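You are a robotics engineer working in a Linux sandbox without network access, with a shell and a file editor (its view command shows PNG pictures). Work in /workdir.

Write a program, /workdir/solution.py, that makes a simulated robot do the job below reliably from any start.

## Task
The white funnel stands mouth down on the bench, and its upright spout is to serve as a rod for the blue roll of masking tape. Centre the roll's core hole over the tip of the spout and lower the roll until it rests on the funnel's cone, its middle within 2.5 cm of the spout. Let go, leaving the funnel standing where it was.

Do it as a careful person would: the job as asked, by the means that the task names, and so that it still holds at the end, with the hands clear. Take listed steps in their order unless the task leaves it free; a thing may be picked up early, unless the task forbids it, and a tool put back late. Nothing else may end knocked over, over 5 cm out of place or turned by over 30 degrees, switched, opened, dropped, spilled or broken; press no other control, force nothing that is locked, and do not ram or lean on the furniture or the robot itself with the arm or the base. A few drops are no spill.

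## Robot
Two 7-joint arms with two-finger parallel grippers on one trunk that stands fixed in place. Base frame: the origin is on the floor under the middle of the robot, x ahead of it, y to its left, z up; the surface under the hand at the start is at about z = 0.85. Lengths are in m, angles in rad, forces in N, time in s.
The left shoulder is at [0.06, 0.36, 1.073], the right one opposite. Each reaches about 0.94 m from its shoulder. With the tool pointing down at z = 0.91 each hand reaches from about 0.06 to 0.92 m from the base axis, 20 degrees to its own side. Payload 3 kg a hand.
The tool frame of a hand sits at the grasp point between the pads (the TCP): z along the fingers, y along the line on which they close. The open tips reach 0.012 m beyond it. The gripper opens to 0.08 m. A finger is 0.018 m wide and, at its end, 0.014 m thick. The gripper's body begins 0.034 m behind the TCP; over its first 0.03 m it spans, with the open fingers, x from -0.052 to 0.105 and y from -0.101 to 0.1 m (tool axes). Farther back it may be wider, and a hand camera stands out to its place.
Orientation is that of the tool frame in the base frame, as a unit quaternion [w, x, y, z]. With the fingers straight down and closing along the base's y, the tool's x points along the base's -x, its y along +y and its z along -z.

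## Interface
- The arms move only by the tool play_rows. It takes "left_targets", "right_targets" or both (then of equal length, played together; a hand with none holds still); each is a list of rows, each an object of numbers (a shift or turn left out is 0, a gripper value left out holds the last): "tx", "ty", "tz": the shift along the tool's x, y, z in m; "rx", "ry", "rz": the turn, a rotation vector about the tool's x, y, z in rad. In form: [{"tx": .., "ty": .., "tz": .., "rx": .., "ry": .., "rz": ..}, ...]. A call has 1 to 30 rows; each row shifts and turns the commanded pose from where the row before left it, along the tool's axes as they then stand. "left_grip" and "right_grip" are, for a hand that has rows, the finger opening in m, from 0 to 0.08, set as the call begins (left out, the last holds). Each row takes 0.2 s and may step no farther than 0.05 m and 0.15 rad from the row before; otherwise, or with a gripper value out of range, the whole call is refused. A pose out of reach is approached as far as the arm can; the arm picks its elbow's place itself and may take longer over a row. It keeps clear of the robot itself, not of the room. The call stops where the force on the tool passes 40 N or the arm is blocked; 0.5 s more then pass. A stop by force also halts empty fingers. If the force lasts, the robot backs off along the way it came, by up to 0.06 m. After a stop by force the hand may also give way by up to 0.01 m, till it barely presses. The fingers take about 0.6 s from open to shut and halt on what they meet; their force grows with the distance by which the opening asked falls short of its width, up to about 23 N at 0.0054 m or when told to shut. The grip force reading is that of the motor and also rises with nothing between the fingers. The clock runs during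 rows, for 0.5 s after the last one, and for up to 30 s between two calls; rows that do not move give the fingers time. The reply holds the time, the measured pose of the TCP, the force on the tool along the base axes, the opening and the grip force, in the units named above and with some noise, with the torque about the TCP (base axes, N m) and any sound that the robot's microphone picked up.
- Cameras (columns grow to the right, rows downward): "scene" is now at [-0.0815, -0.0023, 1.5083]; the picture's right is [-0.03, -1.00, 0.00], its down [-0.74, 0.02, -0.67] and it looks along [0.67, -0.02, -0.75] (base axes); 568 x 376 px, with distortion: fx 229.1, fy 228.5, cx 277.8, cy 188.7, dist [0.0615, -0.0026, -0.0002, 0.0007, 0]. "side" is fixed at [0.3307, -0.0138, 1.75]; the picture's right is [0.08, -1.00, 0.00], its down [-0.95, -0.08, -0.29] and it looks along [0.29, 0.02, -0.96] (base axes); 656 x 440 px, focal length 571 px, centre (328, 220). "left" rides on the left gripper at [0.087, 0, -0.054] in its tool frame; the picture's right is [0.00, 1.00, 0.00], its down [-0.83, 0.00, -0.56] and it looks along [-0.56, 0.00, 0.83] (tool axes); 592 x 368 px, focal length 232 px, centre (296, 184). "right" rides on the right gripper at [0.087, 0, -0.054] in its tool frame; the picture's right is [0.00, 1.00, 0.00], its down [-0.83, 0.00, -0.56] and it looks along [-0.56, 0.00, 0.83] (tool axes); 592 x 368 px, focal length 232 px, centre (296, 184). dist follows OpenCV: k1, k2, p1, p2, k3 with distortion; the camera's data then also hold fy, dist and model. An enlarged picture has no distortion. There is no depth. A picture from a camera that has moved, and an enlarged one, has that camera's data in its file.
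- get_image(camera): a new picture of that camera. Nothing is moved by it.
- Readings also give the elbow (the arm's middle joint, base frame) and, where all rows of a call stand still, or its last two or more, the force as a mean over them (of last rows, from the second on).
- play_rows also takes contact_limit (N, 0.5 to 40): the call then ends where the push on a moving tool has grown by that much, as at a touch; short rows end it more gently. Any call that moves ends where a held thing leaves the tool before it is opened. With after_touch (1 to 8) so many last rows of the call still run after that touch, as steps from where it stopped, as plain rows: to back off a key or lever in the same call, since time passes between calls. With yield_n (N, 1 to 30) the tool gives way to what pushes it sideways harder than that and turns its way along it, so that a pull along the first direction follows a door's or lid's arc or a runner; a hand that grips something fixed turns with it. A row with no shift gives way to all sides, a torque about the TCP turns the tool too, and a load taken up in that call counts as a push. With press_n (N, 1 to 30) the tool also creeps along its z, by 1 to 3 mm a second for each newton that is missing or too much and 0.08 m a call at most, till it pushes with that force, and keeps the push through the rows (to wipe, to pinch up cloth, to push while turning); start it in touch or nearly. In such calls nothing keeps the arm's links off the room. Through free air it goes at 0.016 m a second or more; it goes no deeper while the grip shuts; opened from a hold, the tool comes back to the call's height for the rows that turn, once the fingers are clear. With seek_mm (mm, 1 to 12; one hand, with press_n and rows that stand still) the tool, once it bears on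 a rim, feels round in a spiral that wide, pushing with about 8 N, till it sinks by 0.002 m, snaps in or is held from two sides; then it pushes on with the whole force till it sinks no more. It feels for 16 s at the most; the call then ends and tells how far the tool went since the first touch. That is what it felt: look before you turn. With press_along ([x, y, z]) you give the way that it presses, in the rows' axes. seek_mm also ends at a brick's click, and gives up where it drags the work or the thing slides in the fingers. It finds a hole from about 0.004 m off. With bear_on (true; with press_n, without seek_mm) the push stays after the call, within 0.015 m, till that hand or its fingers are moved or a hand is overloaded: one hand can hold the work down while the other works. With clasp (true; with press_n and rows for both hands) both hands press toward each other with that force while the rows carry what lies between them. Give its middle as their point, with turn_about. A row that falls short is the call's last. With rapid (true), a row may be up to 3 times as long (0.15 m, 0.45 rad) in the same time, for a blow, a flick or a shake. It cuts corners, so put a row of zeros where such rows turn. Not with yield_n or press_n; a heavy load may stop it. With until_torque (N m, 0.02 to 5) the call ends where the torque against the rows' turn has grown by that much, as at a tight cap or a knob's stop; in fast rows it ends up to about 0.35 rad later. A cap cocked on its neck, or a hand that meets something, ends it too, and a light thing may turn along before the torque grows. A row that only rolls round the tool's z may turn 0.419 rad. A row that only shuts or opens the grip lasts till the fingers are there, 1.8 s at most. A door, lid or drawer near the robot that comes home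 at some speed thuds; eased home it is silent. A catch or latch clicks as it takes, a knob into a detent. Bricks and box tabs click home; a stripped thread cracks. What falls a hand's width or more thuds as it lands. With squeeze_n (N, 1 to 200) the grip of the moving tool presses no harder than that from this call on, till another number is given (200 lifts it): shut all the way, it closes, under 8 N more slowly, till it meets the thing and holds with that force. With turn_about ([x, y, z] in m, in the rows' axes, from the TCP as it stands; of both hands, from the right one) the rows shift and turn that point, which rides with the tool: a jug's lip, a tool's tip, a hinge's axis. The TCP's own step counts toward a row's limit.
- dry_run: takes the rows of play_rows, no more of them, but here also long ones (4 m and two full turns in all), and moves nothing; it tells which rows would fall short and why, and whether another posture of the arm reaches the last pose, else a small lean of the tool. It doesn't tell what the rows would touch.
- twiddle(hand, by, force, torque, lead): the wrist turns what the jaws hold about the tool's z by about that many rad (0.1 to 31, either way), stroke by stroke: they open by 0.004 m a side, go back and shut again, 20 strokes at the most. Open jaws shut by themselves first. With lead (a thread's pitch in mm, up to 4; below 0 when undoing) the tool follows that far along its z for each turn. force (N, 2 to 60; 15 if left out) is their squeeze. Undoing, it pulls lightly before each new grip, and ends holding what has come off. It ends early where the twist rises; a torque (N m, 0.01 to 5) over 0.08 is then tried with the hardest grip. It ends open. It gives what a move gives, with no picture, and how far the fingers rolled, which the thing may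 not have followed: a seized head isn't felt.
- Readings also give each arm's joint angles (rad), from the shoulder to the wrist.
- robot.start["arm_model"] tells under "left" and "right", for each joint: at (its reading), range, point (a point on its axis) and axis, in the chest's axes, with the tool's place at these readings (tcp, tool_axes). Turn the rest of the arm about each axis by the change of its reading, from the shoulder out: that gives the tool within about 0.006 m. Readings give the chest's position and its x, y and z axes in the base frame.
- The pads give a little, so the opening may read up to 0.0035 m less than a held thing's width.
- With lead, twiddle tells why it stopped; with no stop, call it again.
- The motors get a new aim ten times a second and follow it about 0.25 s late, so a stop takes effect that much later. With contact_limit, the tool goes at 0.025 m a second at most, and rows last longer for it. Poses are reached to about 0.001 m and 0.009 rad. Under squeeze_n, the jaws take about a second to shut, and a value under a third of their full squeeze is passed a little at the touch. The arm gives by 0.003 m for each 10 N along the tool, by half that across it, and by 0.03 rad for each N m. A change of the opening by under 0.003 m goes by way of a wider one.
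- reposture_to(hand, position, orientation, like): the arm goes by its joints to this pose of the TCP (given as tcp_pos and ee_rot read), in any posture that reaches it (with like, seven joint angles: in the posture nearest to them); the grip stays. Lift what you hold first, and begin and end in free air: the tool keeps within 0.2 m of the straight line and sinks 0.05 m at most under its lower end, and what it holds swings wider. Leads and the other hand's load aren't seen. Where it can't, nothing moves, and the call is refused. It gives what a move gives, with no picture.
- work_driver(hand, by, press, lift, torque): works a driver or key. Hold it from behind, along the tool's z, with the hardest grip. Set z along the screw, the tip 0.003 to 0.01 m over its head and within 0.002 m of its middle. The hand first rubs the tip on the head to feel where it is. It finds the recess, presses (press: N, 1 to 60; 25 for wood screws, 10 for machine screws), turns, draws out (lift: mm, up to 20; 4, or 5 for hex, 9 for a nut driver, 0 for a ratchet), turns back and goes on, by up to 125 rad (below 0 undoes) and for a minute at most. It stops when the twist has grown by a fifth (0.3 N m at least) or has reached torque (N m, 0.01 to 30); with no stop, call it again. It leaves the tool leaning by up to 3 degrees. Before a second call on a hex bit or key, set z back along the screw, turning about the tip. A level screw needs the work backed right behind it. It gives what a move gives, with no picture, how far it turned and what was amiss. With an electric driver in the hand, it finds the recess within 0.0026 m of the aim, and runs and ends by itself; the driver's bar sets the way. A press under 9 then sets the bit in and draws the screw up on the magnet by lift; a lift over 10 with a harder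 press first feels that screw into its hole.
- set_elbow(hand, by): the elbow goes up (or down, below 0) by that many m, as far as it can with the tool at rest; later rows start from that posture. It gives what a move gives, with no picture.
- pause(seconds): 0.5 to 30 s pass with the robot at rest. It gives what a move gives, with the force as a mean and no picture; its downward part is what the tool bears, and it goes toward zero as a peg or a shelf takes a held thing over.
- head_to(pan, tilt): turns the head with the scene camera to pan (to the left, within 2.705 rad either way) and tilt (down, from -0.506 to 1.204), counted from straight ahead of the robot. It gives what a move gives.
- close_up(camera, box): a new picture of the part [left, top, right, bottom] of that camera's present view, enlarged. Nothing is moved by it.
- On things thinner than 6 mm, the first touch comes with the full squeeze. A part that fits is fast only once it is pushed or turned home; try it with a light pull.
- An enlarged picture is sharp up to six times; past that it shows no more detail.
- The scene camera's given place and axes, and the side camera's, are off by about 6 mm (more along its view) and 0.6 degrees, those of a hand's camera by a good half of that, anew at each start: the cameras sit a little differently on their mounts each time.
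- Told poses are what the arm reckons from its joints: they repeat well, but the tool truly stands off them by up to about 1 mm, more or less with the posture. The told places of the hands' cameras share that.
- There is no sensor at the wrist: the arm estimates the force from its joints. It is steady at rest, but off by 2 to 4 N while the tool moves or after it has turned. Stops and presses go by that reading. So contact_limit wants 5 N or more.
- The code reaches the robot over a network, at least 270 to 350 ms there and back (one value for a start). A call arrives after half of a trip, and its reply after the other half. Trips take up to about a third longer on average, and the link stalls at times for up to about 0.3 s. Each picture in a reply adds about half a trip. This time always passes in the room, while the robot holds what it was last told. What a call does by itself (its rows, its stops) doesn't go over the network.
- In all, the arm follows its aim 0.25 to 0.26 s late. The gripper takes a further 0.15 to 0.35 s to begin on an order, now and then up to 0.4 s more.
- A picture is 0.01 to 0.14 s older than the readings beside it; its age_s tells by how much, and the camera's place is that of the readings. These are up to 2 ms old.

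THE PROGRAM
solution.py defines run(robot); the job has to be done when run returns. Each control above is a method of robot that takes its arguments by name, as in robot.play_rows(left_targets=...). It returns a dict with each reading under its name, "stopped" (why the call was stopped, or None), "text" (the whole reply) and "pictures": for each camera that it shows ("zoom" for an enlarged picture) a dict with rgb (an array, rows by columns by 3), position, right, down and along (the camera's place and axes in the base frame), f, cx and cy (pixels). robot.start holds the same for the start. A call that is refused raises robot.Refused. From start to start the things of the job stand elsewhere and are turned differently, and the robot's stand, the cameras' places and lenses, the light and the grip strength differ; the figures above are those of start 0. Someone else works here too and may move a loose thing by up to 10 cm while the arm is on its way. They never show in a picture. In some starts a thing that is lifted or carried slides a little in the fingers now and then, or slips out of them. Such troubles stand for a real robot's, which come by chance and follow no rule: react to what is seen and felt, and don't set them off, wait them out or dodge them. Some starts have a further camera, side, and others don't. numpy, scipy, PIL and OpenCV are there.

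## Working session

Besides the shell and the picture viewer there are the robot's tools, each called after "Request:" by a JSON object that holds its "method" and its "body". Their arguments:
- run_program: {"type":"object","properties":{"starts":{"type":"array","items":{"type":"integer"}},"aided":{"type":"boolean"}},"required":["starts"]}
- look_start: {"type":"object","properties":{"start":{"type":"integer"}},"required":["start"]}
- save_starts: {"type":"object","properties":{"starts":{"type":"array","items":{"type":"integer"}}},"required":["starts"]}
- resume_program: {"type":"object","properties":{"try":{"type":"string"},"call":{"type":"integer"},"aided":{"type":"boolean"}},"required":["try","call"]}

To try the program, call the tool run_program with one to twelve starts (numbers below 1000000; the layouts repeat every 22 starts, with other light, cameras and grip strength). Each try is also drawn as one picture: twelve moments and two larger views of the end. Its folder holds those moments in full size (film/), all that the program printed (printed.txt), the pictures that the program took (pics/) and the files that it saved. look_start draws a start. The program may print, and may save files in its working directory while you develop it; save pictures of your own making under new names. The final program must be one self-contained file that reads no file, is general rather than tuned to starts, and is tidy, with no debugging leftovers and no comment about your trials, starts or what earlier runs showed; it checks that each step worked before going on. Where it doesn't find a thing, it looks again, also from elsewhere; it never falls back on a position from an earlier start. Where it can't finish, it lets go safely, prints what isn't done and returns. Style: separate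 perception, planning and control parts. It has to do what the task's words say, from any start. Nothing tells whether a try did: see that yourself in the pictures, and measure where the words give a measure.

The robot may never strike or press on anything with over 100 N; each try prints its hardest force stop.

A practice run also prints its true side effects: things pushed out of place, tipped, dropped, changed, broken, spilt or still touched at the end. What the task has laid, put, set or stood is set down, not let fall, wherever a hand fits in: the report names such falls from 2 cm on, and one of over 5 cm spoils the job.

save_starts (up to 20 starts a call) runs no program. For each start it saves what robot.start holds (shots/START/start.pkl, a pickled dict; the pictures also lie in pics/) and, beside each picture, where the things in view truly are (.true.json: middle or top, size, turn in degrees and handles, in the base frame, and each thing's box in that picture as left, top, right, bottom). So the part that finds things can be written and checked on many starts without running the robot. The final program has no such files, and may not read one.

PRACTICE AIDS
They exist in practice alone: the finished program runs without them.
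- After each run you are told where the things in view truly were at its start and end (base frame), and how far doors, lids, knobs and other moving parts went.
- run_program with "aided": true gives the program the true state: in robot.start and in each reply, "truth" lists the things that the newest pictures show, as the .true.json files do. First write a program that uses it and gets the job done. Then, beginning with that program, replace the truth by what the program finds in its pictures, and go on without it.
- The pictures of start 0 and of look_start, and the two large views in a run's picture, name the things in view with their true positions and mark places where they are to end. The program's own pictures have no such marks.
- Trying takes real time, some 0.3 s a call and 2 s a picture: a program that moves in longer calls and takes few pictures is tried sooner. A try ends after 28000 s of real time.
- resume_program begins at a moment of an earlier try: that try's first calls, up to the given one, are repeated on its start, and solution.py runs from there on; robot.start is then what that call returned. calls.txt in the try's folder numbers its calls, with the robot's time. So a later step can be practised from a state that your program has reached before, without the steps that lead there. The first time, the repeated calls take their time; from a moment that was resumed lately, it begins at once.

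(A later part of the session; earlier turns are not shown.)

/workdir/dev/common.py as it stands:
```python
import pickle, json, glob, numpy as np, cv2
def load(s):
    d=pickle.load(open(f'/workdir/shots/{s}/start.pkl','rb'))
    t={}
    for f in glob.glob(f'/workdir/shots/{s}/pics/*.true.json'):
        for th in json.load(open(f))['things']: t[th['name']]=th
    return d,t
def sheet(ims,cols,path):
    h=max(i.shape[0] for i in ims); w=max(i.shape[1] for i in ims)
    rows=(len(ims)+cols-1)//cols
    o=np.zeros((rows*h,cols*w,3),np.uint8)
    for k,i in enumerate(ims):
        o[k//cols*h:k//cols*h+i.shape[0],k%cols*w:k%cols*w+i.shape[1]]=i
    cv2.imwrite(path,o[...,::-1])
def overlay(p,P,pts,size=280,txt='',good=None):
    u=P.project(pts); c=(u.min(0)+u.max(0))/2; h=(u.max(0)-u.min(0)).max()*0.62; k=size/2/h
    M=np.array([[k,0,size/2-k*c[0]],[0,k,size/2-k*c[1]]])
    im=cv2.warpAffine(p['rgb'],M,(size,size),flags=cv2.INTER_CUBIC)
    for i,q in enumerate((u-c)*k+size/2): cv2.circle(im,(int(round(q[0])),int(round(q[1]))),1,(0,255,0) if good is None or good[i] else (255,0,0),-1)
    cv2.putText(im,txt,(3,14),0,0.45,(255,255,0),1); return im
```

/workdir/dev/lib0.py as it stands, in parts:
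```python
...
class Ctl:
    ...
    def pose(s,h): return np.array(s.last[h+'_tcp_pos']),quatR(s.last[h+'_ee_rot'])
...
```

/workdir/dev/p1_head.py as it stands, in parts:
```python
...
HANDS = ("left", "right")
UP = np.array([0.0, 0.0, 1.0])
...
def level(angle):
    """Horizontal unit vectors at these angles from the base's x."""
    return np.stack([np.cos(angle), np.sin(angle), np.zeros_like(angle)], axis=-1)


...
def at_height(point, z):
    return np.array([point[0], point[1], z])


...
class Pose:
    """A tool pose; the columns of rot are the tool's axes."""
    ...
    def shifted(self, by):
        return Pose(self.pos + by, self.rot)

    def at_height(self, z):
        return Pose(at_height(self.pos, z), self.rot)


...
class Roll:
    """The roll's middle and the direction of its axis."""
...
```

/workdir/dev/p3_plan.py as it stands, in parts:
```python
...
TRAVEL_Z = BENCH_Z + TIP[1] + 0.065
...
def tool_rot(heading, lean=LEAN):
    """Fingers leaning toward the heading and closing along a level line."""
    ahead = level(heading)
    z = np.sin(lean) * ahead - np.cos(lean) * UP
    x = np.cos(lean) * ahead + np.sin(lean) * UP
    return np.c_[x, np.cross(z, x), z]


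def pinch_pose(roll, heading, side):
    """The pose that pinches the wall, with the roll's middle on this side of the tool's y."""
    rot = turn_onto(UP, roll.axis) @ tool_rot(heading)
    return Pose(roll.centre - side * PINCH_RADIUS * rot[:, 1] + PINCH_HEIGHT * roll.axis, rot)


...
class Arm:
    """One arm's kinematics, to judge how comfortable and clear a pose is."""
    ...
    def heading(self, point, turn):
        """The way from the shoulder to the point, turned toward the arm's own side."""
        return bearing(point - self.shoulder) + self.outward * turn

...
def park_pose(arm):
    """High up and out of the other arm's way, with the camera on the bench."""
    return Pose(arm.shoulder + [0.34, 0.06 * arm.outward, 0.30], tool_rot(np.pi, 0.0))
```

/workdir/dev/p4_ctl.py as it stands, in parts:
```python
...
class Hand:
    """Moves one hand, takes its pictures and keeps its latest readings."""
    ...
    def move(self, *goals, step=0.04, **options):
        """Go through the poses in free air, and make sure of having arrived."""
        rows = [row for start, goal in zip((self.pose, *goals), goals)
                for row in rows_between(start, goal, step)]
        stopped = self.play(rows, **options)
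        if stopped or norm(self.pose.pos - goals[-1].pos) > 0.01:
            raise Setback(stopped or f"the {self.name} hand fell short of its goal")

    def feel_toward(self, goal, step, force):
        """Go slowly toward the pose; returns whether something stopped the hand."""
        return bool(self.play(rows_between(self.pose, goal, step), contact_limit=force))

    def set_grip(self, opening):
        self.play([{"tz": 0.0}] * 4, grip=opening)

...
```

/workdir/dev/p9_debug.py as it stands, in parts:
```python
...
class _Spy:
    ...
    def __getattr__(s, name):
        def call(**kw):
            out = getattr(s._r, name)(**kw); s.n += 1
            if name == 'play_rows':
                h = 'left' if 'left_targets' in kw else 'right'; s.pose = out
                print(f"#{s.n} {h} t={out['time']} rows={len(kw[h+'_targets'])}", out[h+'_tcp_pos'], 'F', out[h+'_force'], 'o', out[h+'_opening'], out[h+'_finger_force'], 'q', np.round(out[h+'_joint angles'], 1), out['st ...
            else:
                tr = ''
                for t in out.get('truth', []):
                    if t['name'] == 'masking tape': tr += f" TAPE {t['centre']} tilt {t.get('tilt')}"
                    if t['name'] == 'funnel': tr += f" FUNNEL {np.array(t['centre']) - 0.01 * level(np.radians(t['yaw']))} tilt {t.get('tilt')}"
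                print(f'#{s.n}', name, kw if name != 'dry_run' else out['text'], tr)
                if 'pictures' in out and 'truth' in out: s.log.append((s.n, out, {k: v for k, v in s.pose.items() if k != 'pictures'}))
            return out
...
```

```bash
cd /workdir/dev; cat > e2.py <<'E'
def run(robot):
    hands={n:Hand(robot,n) for n in HANDS}; arms={n:Arm(robot.start,n) for n in HANDS}
    hand,arm=hands['right'],arms['right']; hands['left'].move(park_pose(arms['left']))
    def tr():
        t=[t for t in robot.pose['truth'] if t['name']=='masking tape'][0]; return Roll(np.array(t['centre']),UP),t['tilt']
    roll=Roll(at_height(tr()[0].centre,0.8625),UP)
    hd=-0.33; side=1; home=roll
    hand.move(pinch_pose(roll,hd,side).at_height(TRAVEL_Z),grip=0.045)
    res=[]
    for rep in range(7):
      for lean,dz,df in [(0,-0.008,0),(50,-0.006,0.002)]:
        step=0.025; R=tool_rot(hd,np.radians(lean))
        roll=Roll(at_height(tr()[0].centre,0.8625),UP)
        g=Pose(pinch_pose(roll,hd,side).pos+dz*UP+df*level(hd),R); h=Pose(pinch_pose(home,hd,side).pos+dz*UP,R)
        hand.move(g.shifted(0.04*UP),grip=0.045); hand.move(g,step=0.01); hand.set_grip(0); o=hand.opening
        try:
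            hand.move(g.shifted(0.16*UP),step=step); r,t=tr(); d=round(1000*(hand.pose.pos[2]-r.centre[2]-0.0115-dz))
            hand.move(h.shifted(0.16*UP+[0,0.05,0]),h.shifted(0.02*UP),step=step); r,t2=tr(); d2=round(1000*(hand.pose.pos[2]-r.centre[2]-0.0115-dz)); o2=hand.opening; hand.feel_toward(h,0.004,6); res.append(f'L{lean}:{t},{d},{t2},{d2},o{o2*1000:.0f}')
        except Setback as e: res.append(f'L{lean}:LOST@{hand.pose.pos[2]:.3f}'); print(' ',robot.pose['text'].replace('\n','|'))
        hand.set_grip(0.045); hand.move(hand.pose.at_height(0.93))
    print(' '.join(res))
E
cat p1_head.py p2_perc.py p2b_perc.py p3_plan.py p4_ctl.py e2.py p9_debug.py > ../solution.py; grep '^  time' ../runs/006_start0/debug.txt | sed 's/.*head pan//' | head -4
```

```text
, tilt: [-0.028, 0.841]|heard: thud|stopped in row 8 (right hand): the held thing left the tool; the commanded pose is now the measured one
, tilt: [-0.028, 0.841]|stopped in row 10 (right hand): the held thing left the tool; the commanded pose is now the measured one
, tilt: [-0.028, 0.841]|stopped in row 7 (right hand): the held thing left the tool; the commanded pose is now the measured one
, tilt: [-0.028, 0.841]|stopped in row 9 (right hand): the held thing left the tool; the commanded pose is now the measured one
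```

Request:
{"method": "run_program", "body": {"starts": [0,3,8], "aided": true}}

```text
start 0: the program ran to its end; ended at 268 s after 114 calls; force stops 0; side effects: none; picture: runs/007_start0/film.png
truly, at the start (base frame, m): masking tape middle [0.567, 0.114, 0.862], turned -123.0 degrees; funnel middle [0.697, -0.101, 0.912], turned 8.0 degrees; cured resin cover middle [0.78, 0.27, 0.858], turned -101.0 degrees; sanding block middle [0.795, 0.125, 0.865], turned -18.0 degrees
truly, at the end (base frame, m): masking tape middle [0.57, 0.114, 0.862], turned -116.0 degrees; funnel middle [0.697, -0.101, 0.912], turned 8.0 degrees; sanding block middle [0.795, 0.125, 0.865], turned -18.0 degrees; cured resin cover middle [0.78, 0.27, 0.858], turned -101.0 degrees; top drawer unit drawer middle [0.637, 0.33, 0.65], slid to 0.0 (shut 0.0, open 0.375); resin bracket middle [0.795, 0.44, 0.87], turned -114.0 degrees; sponge middle [0.92, 0.03, 0.866]; support scrap middle [0.875, -0.103, 0.865], turned -90.0 degrees; second drawer unit drawer middle [0.637, 0.33, 0.538], slid to 0.0 (shut 0.0, open 0.375); scrap tub middle [0.9, -0.13, 0.88], turned -90.0 degrees; support scrap middle [0.875, -0.157, 0.865], turned -75.0 degrees; support scrap middle [0.925, -0.103, 0.865], turned -60.0 degrees
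truly, parts that move: top drawer unit drawer slides from 0 (shut) to 375 (open) mm: 0 at the start, 0 to 0 on the way, 0 at the end; second drawer unit drawer slides from 0 (shut) to 375 (open) mm: 0 at the start, 0 to 0 on the way, 0 at the end
L0:0,0,0,0,o16 L50:3,10,3,11,o16 L0:0,0,0,1,o16 L50:0,0,1,0,o17 L0:0,0,0,0,o16 L50:0,0,0,22,o0 L0:0,0,0,-1,o17 L50:0,-1,0,-1,o19 L0:0,0,1,1,o17 L50:4,14,4,13,o17 L0:0,-1,1,-1,o16 L50:0,-1,0,-1,o18 L0:0,1,0,22,o0 L50:0,0,0,1,o18

start 3: the program crashed; ended at 11 s after 3 calls; force stops 0; side effects: none; picture: runs/007_start3/film.png
truly, at the start (base frame, m): masking tape middle [0.667, 0.162, 0.862], turned 5.0 degrees; funnel middle [0.67, -0.176, 0.912], turned 10.0 degrees; cured resin cover middle [0.83, 0.17, 0.858], turned -101.0 degrees; resin bracket middle [0.845, 0.34, 0.87], turned -114.0 degrees; sanding block middle [0.845, 0.025, 0.865], turned -18.0 degrees
truly, at the end (base frame, m): masking tape middle [0.667, 0.162, 0.862], turned 5.0 degrees; funnel middle [0.67, -0.176, 0.912], turned 10.0 degrees; cured resin cover middle [0.83, 0.17, 0.858], turned -101.0 degrees; resin bracket middle [0.845, 0.34, 0.87], turned -114.0 degrees; sanding block middle [0.845, 0.025, 0.865], turned -18.0 degrees; top drawer unit drawer middle [0.687, 0.23, 0.65], slid to 0.0 (shut 0.0, open 0.375); steel drip tray middle [0.885, 0.43, 0.86], turned -90.0 degrees; resin knob middle [0.925, 0.43, 0.871], turned -78.0 degrees; resin gear middle [0.845, 0.52, 0.867], turned -90.0 degrees; sponge middle [0.97, -0.07, 0.866]; printed rook middle [1.095, 0.12, 0.963], turned -90.0 degrees; used build platform middle [1.095, 0.12, 0.895], turned -90.0 degrees; second drawer unit drawer middle [0.687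, 0.23, 0.538], slid to 0.0 (shut 0.0, open 0.375)
truly, parts that move: top drawer unit drawer slides from 0 (shut) to 375 (open) mm: 0 at the start, 0 to 0 on the way, 0 at the end; second drawer unit drawer slides from 0 (shut) to 375 (open) mm: 0 at the start, 0 to 0 on the way, 0 at the end
Traceback (most recent call last):
  File "solution.py", line 665, in run
    try: _run(spy)
         ~~~~^^^^^
  File "solution.py", line 624, in run
    hand.move(g.shifted(0.04*UP),grip=0.045); hand.move(g,step=0.01); hand.set_grip(0); o=hand.opening
    ~~~~~~~~~^^^^^^^^^^^^^^^^^^^^^^^^^^^^^^^
  File "solution.py", line 594, in move
    raise Setback(stopped or f"the {self.name} hand fell short of its goal")
<run_path>.Setback: the right hand fell short of its goal

start 8: the program ran to its end; ended at 274 s after 114 calls; force stops 0; side effects: none; picture: runs/007_start8/film.png
truly, at the start (base frame, m): masking tape middle [0.561, 0.0, 0.862], turned -61.0 degrees; funnel middle [0.614, -0.263, 0.912], turned 90.0 degrees; sanding block middle [0.795, 0.075, 0.865], turned -18.0 degrees; cured resin cover middle [0.78, 0.22, 0.858], turned -101.0 degrees
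truly, at the end (base frame, m): masking tape middle [0.564, -0.001, 0.862], turned -22.0 degrees; funnel middle [0.614, -0.263, 0.912], turned 90.0 degrees; sanding block middle [0.795, 0.075, 0.865], turned -18.0 degrees; cured resin cover middle [0.78, 0.22, 0.858], turned -101.0 degrees; sponge middle [0.92, -0.02, 0.866]; support scrap middle [0.875, -0.153, 0.865], turned -90.0 degrees; top drawer unit drawer middle [0.637, 0.28, 0.65], slid to 0.0 (shut 0.0, open 0.375); support scrap middle [0.875, -0.207, 0.865], turned -75.0 degrees; scrap tub middle [0.9, -0.18, 0.88], turned -90.0 degrees; support scrap middle [0.925, -0.153, 0.865], turned -60.0 degrees; resin bracket middle [0.795, 0.39, 0.87], turned -114.0 degrees; support scrap middle [0.925, -0.207, 0.865], turned -45.0 degrees
truly, parts that move: top drawer unit drawer slides from 0 (shut) to 375 (open) mm: 0 at the start, 0 to 0 on the way, 0 at the end; second drawer unit drawer slides from 0 (shut) to 375 (open) mm: 0 at the start, 0 to 0 on the way, 0 at the end
L0:0,160,0,21,o0 L50:0,-1,0,0,o18 L0:0,0,1,-1,o18 L50:1,0,0,-1,o19 L0:0,0,0,-1,o19 L50:0,0,1,0,o19 L0:0,0,0,0,o18 L50:0,0,1,1,o18 L0:0,0,0,0,o17 L50:0,0,0,0,o16 L0:0,-1,1,0,o16 L50:0,0,0,0,o18 L0:0,0,0,0,o17 L50:0,0,0,1,o19
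```

```bash
cd /workdir/dev; head -12 ../runs/007_start8/debug.txt | cut -c1-170; grep -B3 -A2 ' o 0.0 ' ../runs/007_start0/debug.txt | cut -c1-190; echo; grep -E 'rows=4 .* o 0.01' ../runs/006_start0/debug.txt | awk '{print $3,$5,$6,$7,$13,$14}' | paste - - -
```

```text
#1 left t=3.4 rows=13 [0.4005, 0.42, 1.3736] F [1.0, -1.3, -1.3] o 0.08 0.2 q [ 0.2 -0.5 -0.2  1.8 -0.1  1.9 -0. ]  
#2 right t=9.1 rows=24 [0.5762, 0.0438, 1.0403] F [-1.9, 0.9, -2.1] o 0.045 0.0 q [ 0.4  0.3  0.5  2.  -1.2  1.  -1.2]  
#3 right t=11.7 rows=9 [0.5763, 0.0442, 0.9069] F [-3.3, 0.5, -0.4] o 0.045 0.1 q [ 0.1  0.6  0.7  1.8 -0.5  0.9 -1.9]  
#4 right t=13.9 rows=7 [0.5763, 0.0438, 0.865] F [-3.7, -0.5, 0.9] o 0.045 0.0 q [ 0.1  0.7  0.6  1.8 -0.5  0.8 -1.8]  
#5 right t=15.9 rows=4 [0.5763, 0.0438, 0.8651] F [-3.6, -0.3, 0.7] o 0.0 32.3 q [ 0.1  0.7  0.6  1.8 -0.5  0.8 -1.8]  
#6 right t=18.6 rows=9 [0.5762, 0.0437, 1.0259] F [-4.8, 1.1, -1.8] o 0.0 31.8 q [ 0.   0.5  0.7  1.7 -0.3  1.1 -1.9]  
#7 right t=22.0 rows=13 [0.576, 0.0437, 0.8862] F [-3.4, 0.3, 0.1] o 0.0 32.4 q [ 0.1  0.7  0.7  1.8 -0.5  0.9 -1.8]  
#8 right t=24.4 rows=8 [0.5762, 0.0448, 0.866] F [-1.3, 0.4, 0.5] o 0.0 32.1 q [ 0.1  0.7  0.6  1.8 -0.5  0.9 -1.8]  
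#9 right t=26.5 rows=4 [0.5762, 0.0443, 0.8661] F [0.4, 0.0, 0.2] o 0.0446 0.0 q [ 0.1  0.7  0.6  1.8 -0.5  0.8 -1.8]  
#10 right t=28.1 rows=4 [0.5757, 0.0448, 0.9299] F [0.9, 0.0, -1.9] o 0.0446 0.0 q [ 0.1  0.6  0.7  1.8 -0.5  0.9 -1.9]  
#11 right t=30.7 rows=9 [0.6494, 0.0293, 0.9084] F [-0.3, 1.1, -2.0] o 0.0446 0.0 q [ 0.5  0.6  0.2  1.8 -1.4  0.8 -1.1]  
#12 right t=33.0 rows=7 [0.6492, 0.0299, 0.8676] F [0.7, 0.8, -1.2] o 0.0446 0.0 q [ 0.5  0.7  0.2  1.8 -1.5  0.8 -1. ]  
#44 right t=107.1 rows=6 [0.5823, 0.1566, 0.8681] F [-0.3, -3.2, 1.2] o 0.0449 0.1 q [ 0.7  0.8  0.3  1.6 -1.4  1.  -1. ]  
#45 right t=109.3 rows=4 [0.5824, 0.1565, 0.8682] F [-0.9, -3.0, 0.0] o 0.0176 23.2 q [ 0.7  0.8  0.3  1.6 -1.4  1.  -1. ]  
#46 right t=112.0 rows=9 [0.5836, 0.158, 1.0275] F [-0.2, -1.6, -2.0] o 0.0176 22.7 q [ 0.7  0.6  0.3  1.6 -1.2  1.1 -1.3]  
#47 right t=115.4 rows=13 [0.5821, 0.1578, 0.8897] F [-0.2, -2.5, 1.7] o 0.0 17.5 q [ 0.7  0.8  0.3  1.6 -1.3  1.  -1.1]  
#48 right t=116.4 rows=8 [0.5821, 0.1578, 0.8897] F [0.1, 0.4, 0.7] o 0.0 17.4 q [ 0.7  0.8  0.3  1.6 -1.3  1.  -1.1] stopped in row 1 (right hand): the held thing left the tool; the command
#49 right t=118.6 rows=4 [0.582, 0.1578, 0.8899] F [0.7, 0.6, 0.1] o 0.0454 0.0 q [ 0.7  0.8  0.3  1.6 -1.3  1.  -1.1]  
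#50 right t=120.3 rows=4 [0.5819, 0.1579, 0.93] F [-1.8, 1.4, 0.3] o 0.0454 0.1 q [ 0.7  0.7  0.3  1.6 -1.3  1.1 -1.1]  
--
#100 right t=236.8 rows=6 [0.5856, 0.1581, 0.867] F [2.8, 1.2, 0.7] o 0.0449 0.0 q [ 0.4  0.9  0.6  1.3 -0.5  1.  -1.8]  
#101 right t=238.8 rows=4 [0.5856, 0.1581, 0.8671] F [3.3, 1.5, 0.3] o 0.0174 22.6 q [ 0.4  0.9  0.6  1.3 -0.5  1.  -1.8]  
#102 right t=241.4 rows=9 [0.5852, 0.1577, 1.0256] F [2.5, -0.3, -1.4] o 0.0174 23.1 q [ 0.4  0.8  0.7  1.2 -0.4  1.3 -1.8]  
#103 right t=244.9 rows=13 [0.5819, 0.1577, 0.8873] F [1.3, 3.5, 2.9] o 0.0 11.8 q [ 0.3  0.9  0.6  1.3 -0.5  1.1 -1.8]  
#104 right t=245.9 rows=8 [0.5819, 0.1574, 0.8873] F [1.0, -0.9, 1.1] o 0.0 12.3 q [ 0.3  0.9  0.6  1.3 -0.5  1.1 -1.8] stopped in row 1 (right hand): the held thing left the tool; the comma
#105 right t=248.1 rows=4 [0.5818, 0.1575, 0.8874] F [0.4, -0.6, -0.6] o 0.0448 0.0 q [ 0.3  0.9  0.6  1.3 -0.5  1.1 -1.8]  
#106 right t=249.7 rows=4 [0.5824, 0.1572, 0.9299] F [1.5, -1.7, -0.1] o 0.0448 0.1 q [ 0.3  0.8  0.6  1.3 -0.5  1.1 -1.8]  

t=14.7 [0.5539, 0.0695, 0.8687] 0.0175 23.0	t=36.2 [0.5568, 0.0675, 0.8684] 0.0189 22.8	t=51.1 [0.5803, 0.0981, 0.8689] 0.0179 22.9
t=66.5 [0.5571, 0.0677, 0.8702] 0.019 23.1	t=77.6 [0.5632, 0.0661, 0.8719] 0.0192 22.9	t=94.8 [0.5553, 0.0685, 0.8708] 0.0188 22.6
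t=105.9 [0.5573, 0.0682, 0.8733] 0.0181 23.3	t=116.6 [0.5584, 0.0678, 0.8737] 0.0169 22.9	t=133.4 [0.554, 0.0678, 0.8745] 0.0169 23.3
t=149.1 [0.5564, 0.068, 0.8688] 0.0182 23.5	t=161.5 [0.5464, 0.0424, 0.8689] 0.0188 22.6	t=173.6 [0.5474, 0.0403, 0.867] 0.0182 22.1
t=185.6 [0.5456, -0.0002, 0.8716] 0.0178 22.1	t=209.2 [0.5556, 0.068, 0.871] 0.0181 23.2	t=226.2 [0.5558, 0.0673, 0.8711] 0.0182 23.1
t=238.8 [0.5155, 0.0108, 0.8737] 0.0168 23.0	t=252.6 [0.4868, -0.0528, 0.874] 0.0193 22.8	t=263.6 [0.4891, -0.0535, 0.8743] 0.019 23.2
```

```bash
cd /workdir/dev; cat > e2.py <<'E'
def run(robot):
    hands={n:Hand(robot,n) for n in HANDS}; arms={n:Arm(robot.start,n) for n in HANDS}
    hand,arm=hands['left'],arms['left']; hands['right'].move(park_pose(arms['right']))
    def tr():
        t=[t for t in robot.pose['truth'] if t['name']=='masking tape'][0]; return Roll(np.array(t['centre']),UP),t['tilt']
    roll=Roll(at_height(tr()[0].centre,0.8625),UP)
    hd=arm.heading(roll.centre,1.0); home=roll
    hand.move(pinch_pose(roll,hd,1).at_height(TRAVEL_Z),grip=0.045)
    res={}
    for rep in range(5):
      for lean,dz,df,side in [(0,-0.008,0,1),(50,-0.006,0.002,1),(50,-0.006,0.002,-1)]:
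        step=0.025; R=tool_rot(hd,np.radians(lean)); out=res.setdefault((lean,side),[])
        for k in range(2 if rep==0 else 1):
            roll=Roll(at_height(tr()[0].centre,0.8625),UP)
            g=Pose(pinch_pose(roll,hd,side).pos+dz*UP+df*level(hd),R); h=Pose(pinch_pose(home,hd,side).pos+dz*UP,R)
            hand.move(g.shifted(0.04*UP),grip=0.045)
        hand.move(g,step=0.01); hand.set_grip(0); o=hand.opening; F=robot.pose['left_finger_force']
        try:
            hand.move(g.shifted(0.16*UP),step=step); r,t=tr(); d=round(1000*(hand.pose.pos[2]-r.centre[2]-0.0115-dz))
            hand.move(h.shifted(0.16*UP+[0,0.05,0]),h.shifted(0.02*UP),step=step); r,t2=tr(); d2=round(1000*(hand.pose.pos[2]-r.centre[2]-0.0115-dz)); o2=hand.opening; hand.feel_toward(h,0.004,6)
            out.append('miss' if o<0.005 else 'late' if o2<0.005 else '.' if d2<3 else f'slid{d},{d2},t{t2}')
        except Setback as e: out.append(f'LOST@{hand.pose.pos[2]:.2f}')
        hand.set_grip(0.045); hand.move(hand.pose.at_height(0.93))
    print(F,res)
    hand.move(hand.pose.at_height(1.1)); hand.move(Pose(park_pose(arm).pos,tool_rot(1.0,1.2))); robot.head_to(pan=2.0,tilt=-0.4)
E
cat p1_head.py p2_perc.py p2b_perc.py p3_plan.py p4_ctl.py e2.py p9_debug.py > ../solution.py; grep -m1 -E 'rows=4 .* o 0.01' ../runs/006_start4/debug.txt
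```

```text
#5 right t=14.9 rows=4 [0.5798, 0.1048, 0.8676] F [1.1, -2.9, -0.3] o 0.0194 21.0 q [ 0.6  0.7  0.3  1.7 -1.4  1.  -0.9]  
```

Request:
{"method": "run_program", "body": {"starts": [6,10,11,12,17,21,28,32], "aided": true}}

```text
start 6: the program ran to its end; ended at 288 s after 125 calls; force stops 0; side effects: none; picture: runs/008_start6/film.png
truly, at the start (base frame, m): masking tape middle [0.627, 0.2, 0.862], turned -155.0 degrees; funnel middle [0.642, -0.431, 0.912], turned -94.0 degrees; sanding block middle [0.795, 0.125, 0.865], turned -18.0 degrees; cured resin cover middle [0.78, 0.27, 0.858], turned -101.0 degrees; microfibre cloth middle [0.852, -0.382, 0.853], its own corners [[0.732, -0.259, 0.853], [0.727, -0.493, 0.854], [0.964, -0.5, 0.853], [0.969, -0.266, 0.853]], 100% lying open
truly, at the end (base frame, m): masking tape middle [0.628, 0.201, 0.862], turned -149.0 degrees; funnel middle [0.642, -0.431, 0.912], turned -94.0 degrees
truly, parts that move: top drawer unit drawer slides from 0 (shut) to 375 (open) mm: 0 at the start, 0 to 0 on the way, 0 at the end; second drawer unit drawer slides from 0 (shut) to 375 (open) mm: 0 at the start, 0 to 0 on the way, 0 at the end; third drawer unit drawer slides from 0 (shut) to 375 (open) mm: 0 at the start, 0 to 0 on the way, 0 at the end
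42.0 {(0, 1): ['LOST@0.89', '.', '.', 'late', '.'], (50, 1): ['slid2,19,t0', '.', '.', '.', 'LOST@0.98'], (50, -1): ['slid5,4,t4', '.', '.', 'LOST@0.89', '.']}

start 10: the program ran to its end; ended at 297 s after 128 calls; force stops 0; side effects: none; picture: runs/008_start10/film.png
truly, at the start (base frame, m): masking tape middle [0.514, 0.204, 0.862], turned 120.0 degrees; funnel middle [0.637, -0.408, 0.912], turned 77.0 degrees; cured resin cover middle [0.78, 0.22, 0.858], turned -101.0 degrees; sanding block middle [0.795, 0.075, 0.865], turned -18.0 degrees
truly, at the end (base frame, m): masking tape middle [0.517, 0.205, 0.862], turned 114.0 degrees; funnel middle [0.637, -0.408, 0.912], turned 77.0 degrees
truly, parts that move: top drawer unit drawer slides from 0 (shut) to 375 (open) mm: 0 at the start, 0 to 0 on the way, 0 at the end; second drawer unit drawer slides from 0 (shut) to 375 (open) mm: 0 at the start, 0 to 0 on the way, 0 at the end
34.1 {(0, 1): ['.', '.', '.', '.', '.'], (50, 1): ['.', '.', '.', '.', '.'], (50, -1): ['.', '.', '.', '.', '.']}

start 11: the program ran to its end; ended at 284 s after 126 calls; force stops 0; side effects: none; picture: runs/008_start11/film.png
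truly, at the start (base frame, m): masking tape middle [0.551, 0.293, 0.862], turned -157.0 degrees; funnel middle [0.534, -0.424, 0.912], turned -113.0 degrees; cured resin cover middle [0.78, 0.22, 0.858], turned -101.0 degrees; microfibre cloth middle [0.852, -0.432, 0.853], its own corners [[0.732, -0.309, 0.853], [0.727, -0.543, 0.854], [0.964, -0.55, 0.853], [0.969, -0.316, 0.853]], 100% lying open; sanding block middle [0.795, 0.075, 0.865], turned -18.0 degrees; support scrap middle [0.875, -0.207, 0.865], turned -75.0 degrees
truly, at the end (base frame, m): masking tape middle [0.553, 0.295, 0.862], turned -147.0 degrees; funnel middle [0.534, -0.424, 0.912], turned -113.0 degrees
truly, parts that move: top drawer unit drawer slides from 0 (shut) to 375 (open) mm: 0 at the start, 0 to 0 on the way, 0 at the end; second drawer unit drawer slides from 0 (shut) to 375 (open) mm: 0 at the start, 0 to 0 on the way, 0 at the end; third drawer unit drawer slides from 0 (shut) to 375 (open) mm: 0 at the start, 0 to 0 on the way, 0 at the end
35.3 {(0, 1): ['.', '.', '.', 'slid4,4,t3', '.'], (50, 1): ['LOST@0.99', 'slid5,6,t2', 'LOST@1.03', '.', 'slid10,9,t10'], (50, -1): ['.', 'late', 'slid6,7,t1', '.', '.']}

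start 12: the program ran to its end; ended at 248 s after 111 calls; force stops 0; side effects: none; picture: runs/008_start12/film.png
truly, at the start (base frame, m): masking tape middle [0.56, 0.092, 0.862], turned 25.0 degrees; funnel middle [0.533, -0.263, 0.912], turned 60.0 degrees; cured resin cover middle [0.78, 0.17, 0.858], turned -101.0 degrees; microfibre cloth middle [0.852, -0.482, 0.853], its own corners [[0.732, -0.359, 0.853], [0.727, -0.593, 0.854], [0.964, -0.6, 0.853], [0.969, -0.366, 0.853]], 100% lying open; sanding block middle [0.795, 0.025, 0.865], turned -18.0 degrees; scrap tub middle [0.9, -0.23, 0.88], turned -90.0 degrees; resin bracket middle [0.795, 0.34, 0.87], turned -114.0 degrees
truly, at the end (base frame, m): masking tape middle [0.562, 0.093, 0.862], turned 46.0 degrees; funnel middle [0.533, -0.263, 0.912], turned 60.0 degrees
truly, parts that move: top drawer unit drawer slides from 0 (shut) to 375 (open) mm: 0 at the start, 0 to 0 on the way, 0 at the end; second drawer unit drawer slides from 0 (shut) to 375 (open) mm: 0 at the start, 0 to 0 on the way, 0 at the end
22.0 {(0, 1): ['LOST@1.01', 'LOST@1.03', 'LOST@0.99', 'LOST@0.98', 'LOST@0.98'], (50, 1): ['LOST@1.01', '.', 'LOST@1.02', '.', 'LOST@0.97'], (50, -1): ['.', '.', '.', 'LOST@1.03', '.']}

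start 17: the program ran to its end; ended at 295 s after 128 calls; force stops 0; side effects: none; picture: runs/008_start17/film.png
truly, at the start (base frame, m): masking tape middle [0.561, 0.325, 0.862], turned 178.0 degrees; funnel middle [0.551, -0.214, 0.912], turned -83.0 degrees; scrap tub middle [0.95, -0.18, 0.88], turned -90.0 degrees; microfibre cloth middle [0.902, -0.432, 0.853], its own corners [[0.782, -0.309, 0.853], [0.777, -0.543, 0.854], [1.014, -0.55, 0.853], [1.019, -0.316, 0.853]], 100% lying open
truly, at the end (base frame, m): masking tape middle [0.564, 0.327, 0.862], turned -172.0 degrees; funnel middle [0.551, -0.214, 0.912], turned -83.0 degrees
truly, parts that move: top drawer unit drawer slides from 0 (shut) to 375 (open) mm: 0 at the start, 0 to 0 on the way, 0 at the end; second drawer unit drawer slides from 0 (shut) to 375 (open) mm: 0 at the start, 0 to 0 on the way, 0 at the end
41.3 {(0, 1): ['.', '.', '.', '.', '.'], (50, 1): ['.', 'slid8,8,t3', 'slid9,9,t5', '.', '.'], (50, -1): ['slid4,4,t0', '.', 'slid5,6,t2', '.', '.']}

start 21: the program ran to its end; ended at 281 s after 124 calls; force stops 0; side effects: none; picture: runs/008_start21/film.png
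truly, at the start (base frame, m): masking tape middle [0.612, 0.436, 0.862], turned -68.0 degrees; funnel middle [0.65, 0.003, 0.912], turned -165.0 degrees
truly, at the end (base frame, m): masking tape middle [0.615, 0.438, 0.862], turned -70.0 degrees; funnel middle [0.65, 0.003, 0.912], turned -165.0 degrees
truly, parts that move: top drawer unit drawer slides from 0 (shut) to 375 (open) mm: 0 at the start, 0 to 0 on the way, 0 at the end; second drawer unit drawer slides from 0 (shut) to 375 (open) mm: 0 at the start, 0 to 0 on the way, 0 at the end
27.0 {(0, 1): ['slid8,10,t2', '.', 'slid9,7,t2', '.', '.'], (50, 1): ['slid6,6,t2', '.', 'LOST@0.98', 'slid6,5,t3', '.'], (50, -1): ['LOST@0.97', '.', '.', '.', '.']}

start 28: the program ran to its end; ended at 302 s after 128 calls; force stops 0; side effects: none; picture: runs/008_start28/film.png
truly, at the start (base frame, m): masking tape middle [0.627, 0.2, 0.862], turned -155.0 degrees; funnel middle [0.642, -0.431, 0.912], turned -94.0 degrees; sanding block middle [0.795, 0.125, 0.865], turned -18.0 degrees; cured resin cover middle [0.78, 0.27, 0.858], turned -101.0 degrees
truly, at the end (base frame, m): masking tape middle [0.63, 0.201, 0.862], turned -152.0 degrees; funnel middle [0.642, -0.431, 0.912], turned -94.0 degrees
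truly, parts that move: top drawer unit drawer slides from 0 (shut) to 375 (open) mm: 0 at the start, 0 to 0 on the way, 0 at the end; second drawer unit drawer slides from 0 (shut) to 375 (open) mm: 0 at the start, 0 to 0 on the way, 0 at the end
24.8 {(0, 1): ['.', '.', '.', '.', '.'], (50, 1): ['.', '.', '.', '.', '.'], (50, -1): ['.', '.', '.', '.', '.']}

start 32: the program ran to its end; ended at 307 s after 128 calls; force stops 0; side effects: none; picture: runs/008_start32/film.png
truly, at the start (base frame, m): masking tape middle [0.514, 0.204, 0.862], turned 120.0 degrees; funnel middle [0.637, -0.408, 0.912], turned 77.0 degrees; sanding block middle [0.795, 0.075, 0.865], turned -18.0 degrees; cured resin cover middle [0.78, 0.22, 0.858], turned -101.0 degrees; sponge middle [0.92, -0.02, 0.866]; resin bracket middle [0.795, 0.39, 0.87], turned -114.0 degrees
truly, at the end (base frame, m): masking tape middle [0.516, 0.205, 0.862], turned 113.0 degrees; funnel middle [0.637, -0.408, 0.912], turned 77.0 degrees
truly, parts that move: top drawer unit drawer slides from 0 (shut) to 375 (open) mm: 0 at the start, 0 to 0 on the way, 0 at the end; second drawer unit drawer slides from 0 (shut) to 375 (open) mm: 0 at the start, 0 to 0 on the way, 0 at the end
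32.0 {(0, 1): ['.', '.', '.', '.', '.'], (50, 1): ['.', '.', '.', '.', '.'], (50, -1): ['.', '.', '.', '.', '.']}
```

```bash
cd /workdir/dev; python3 -c "
from common import *
ims=[]
for s in (2,3,11):
    for n,o,_ in pickle.load(open(f'../runs/004_start{s}/log.pkl','rb')):
        if n in (13,15,17,26):
            im=list(o['pictures'].values())[0]['rgb']; ims.append(im[40:,192:].copy())
sheet(ims,4,'o.png')
"
```

```text
(no output)
```

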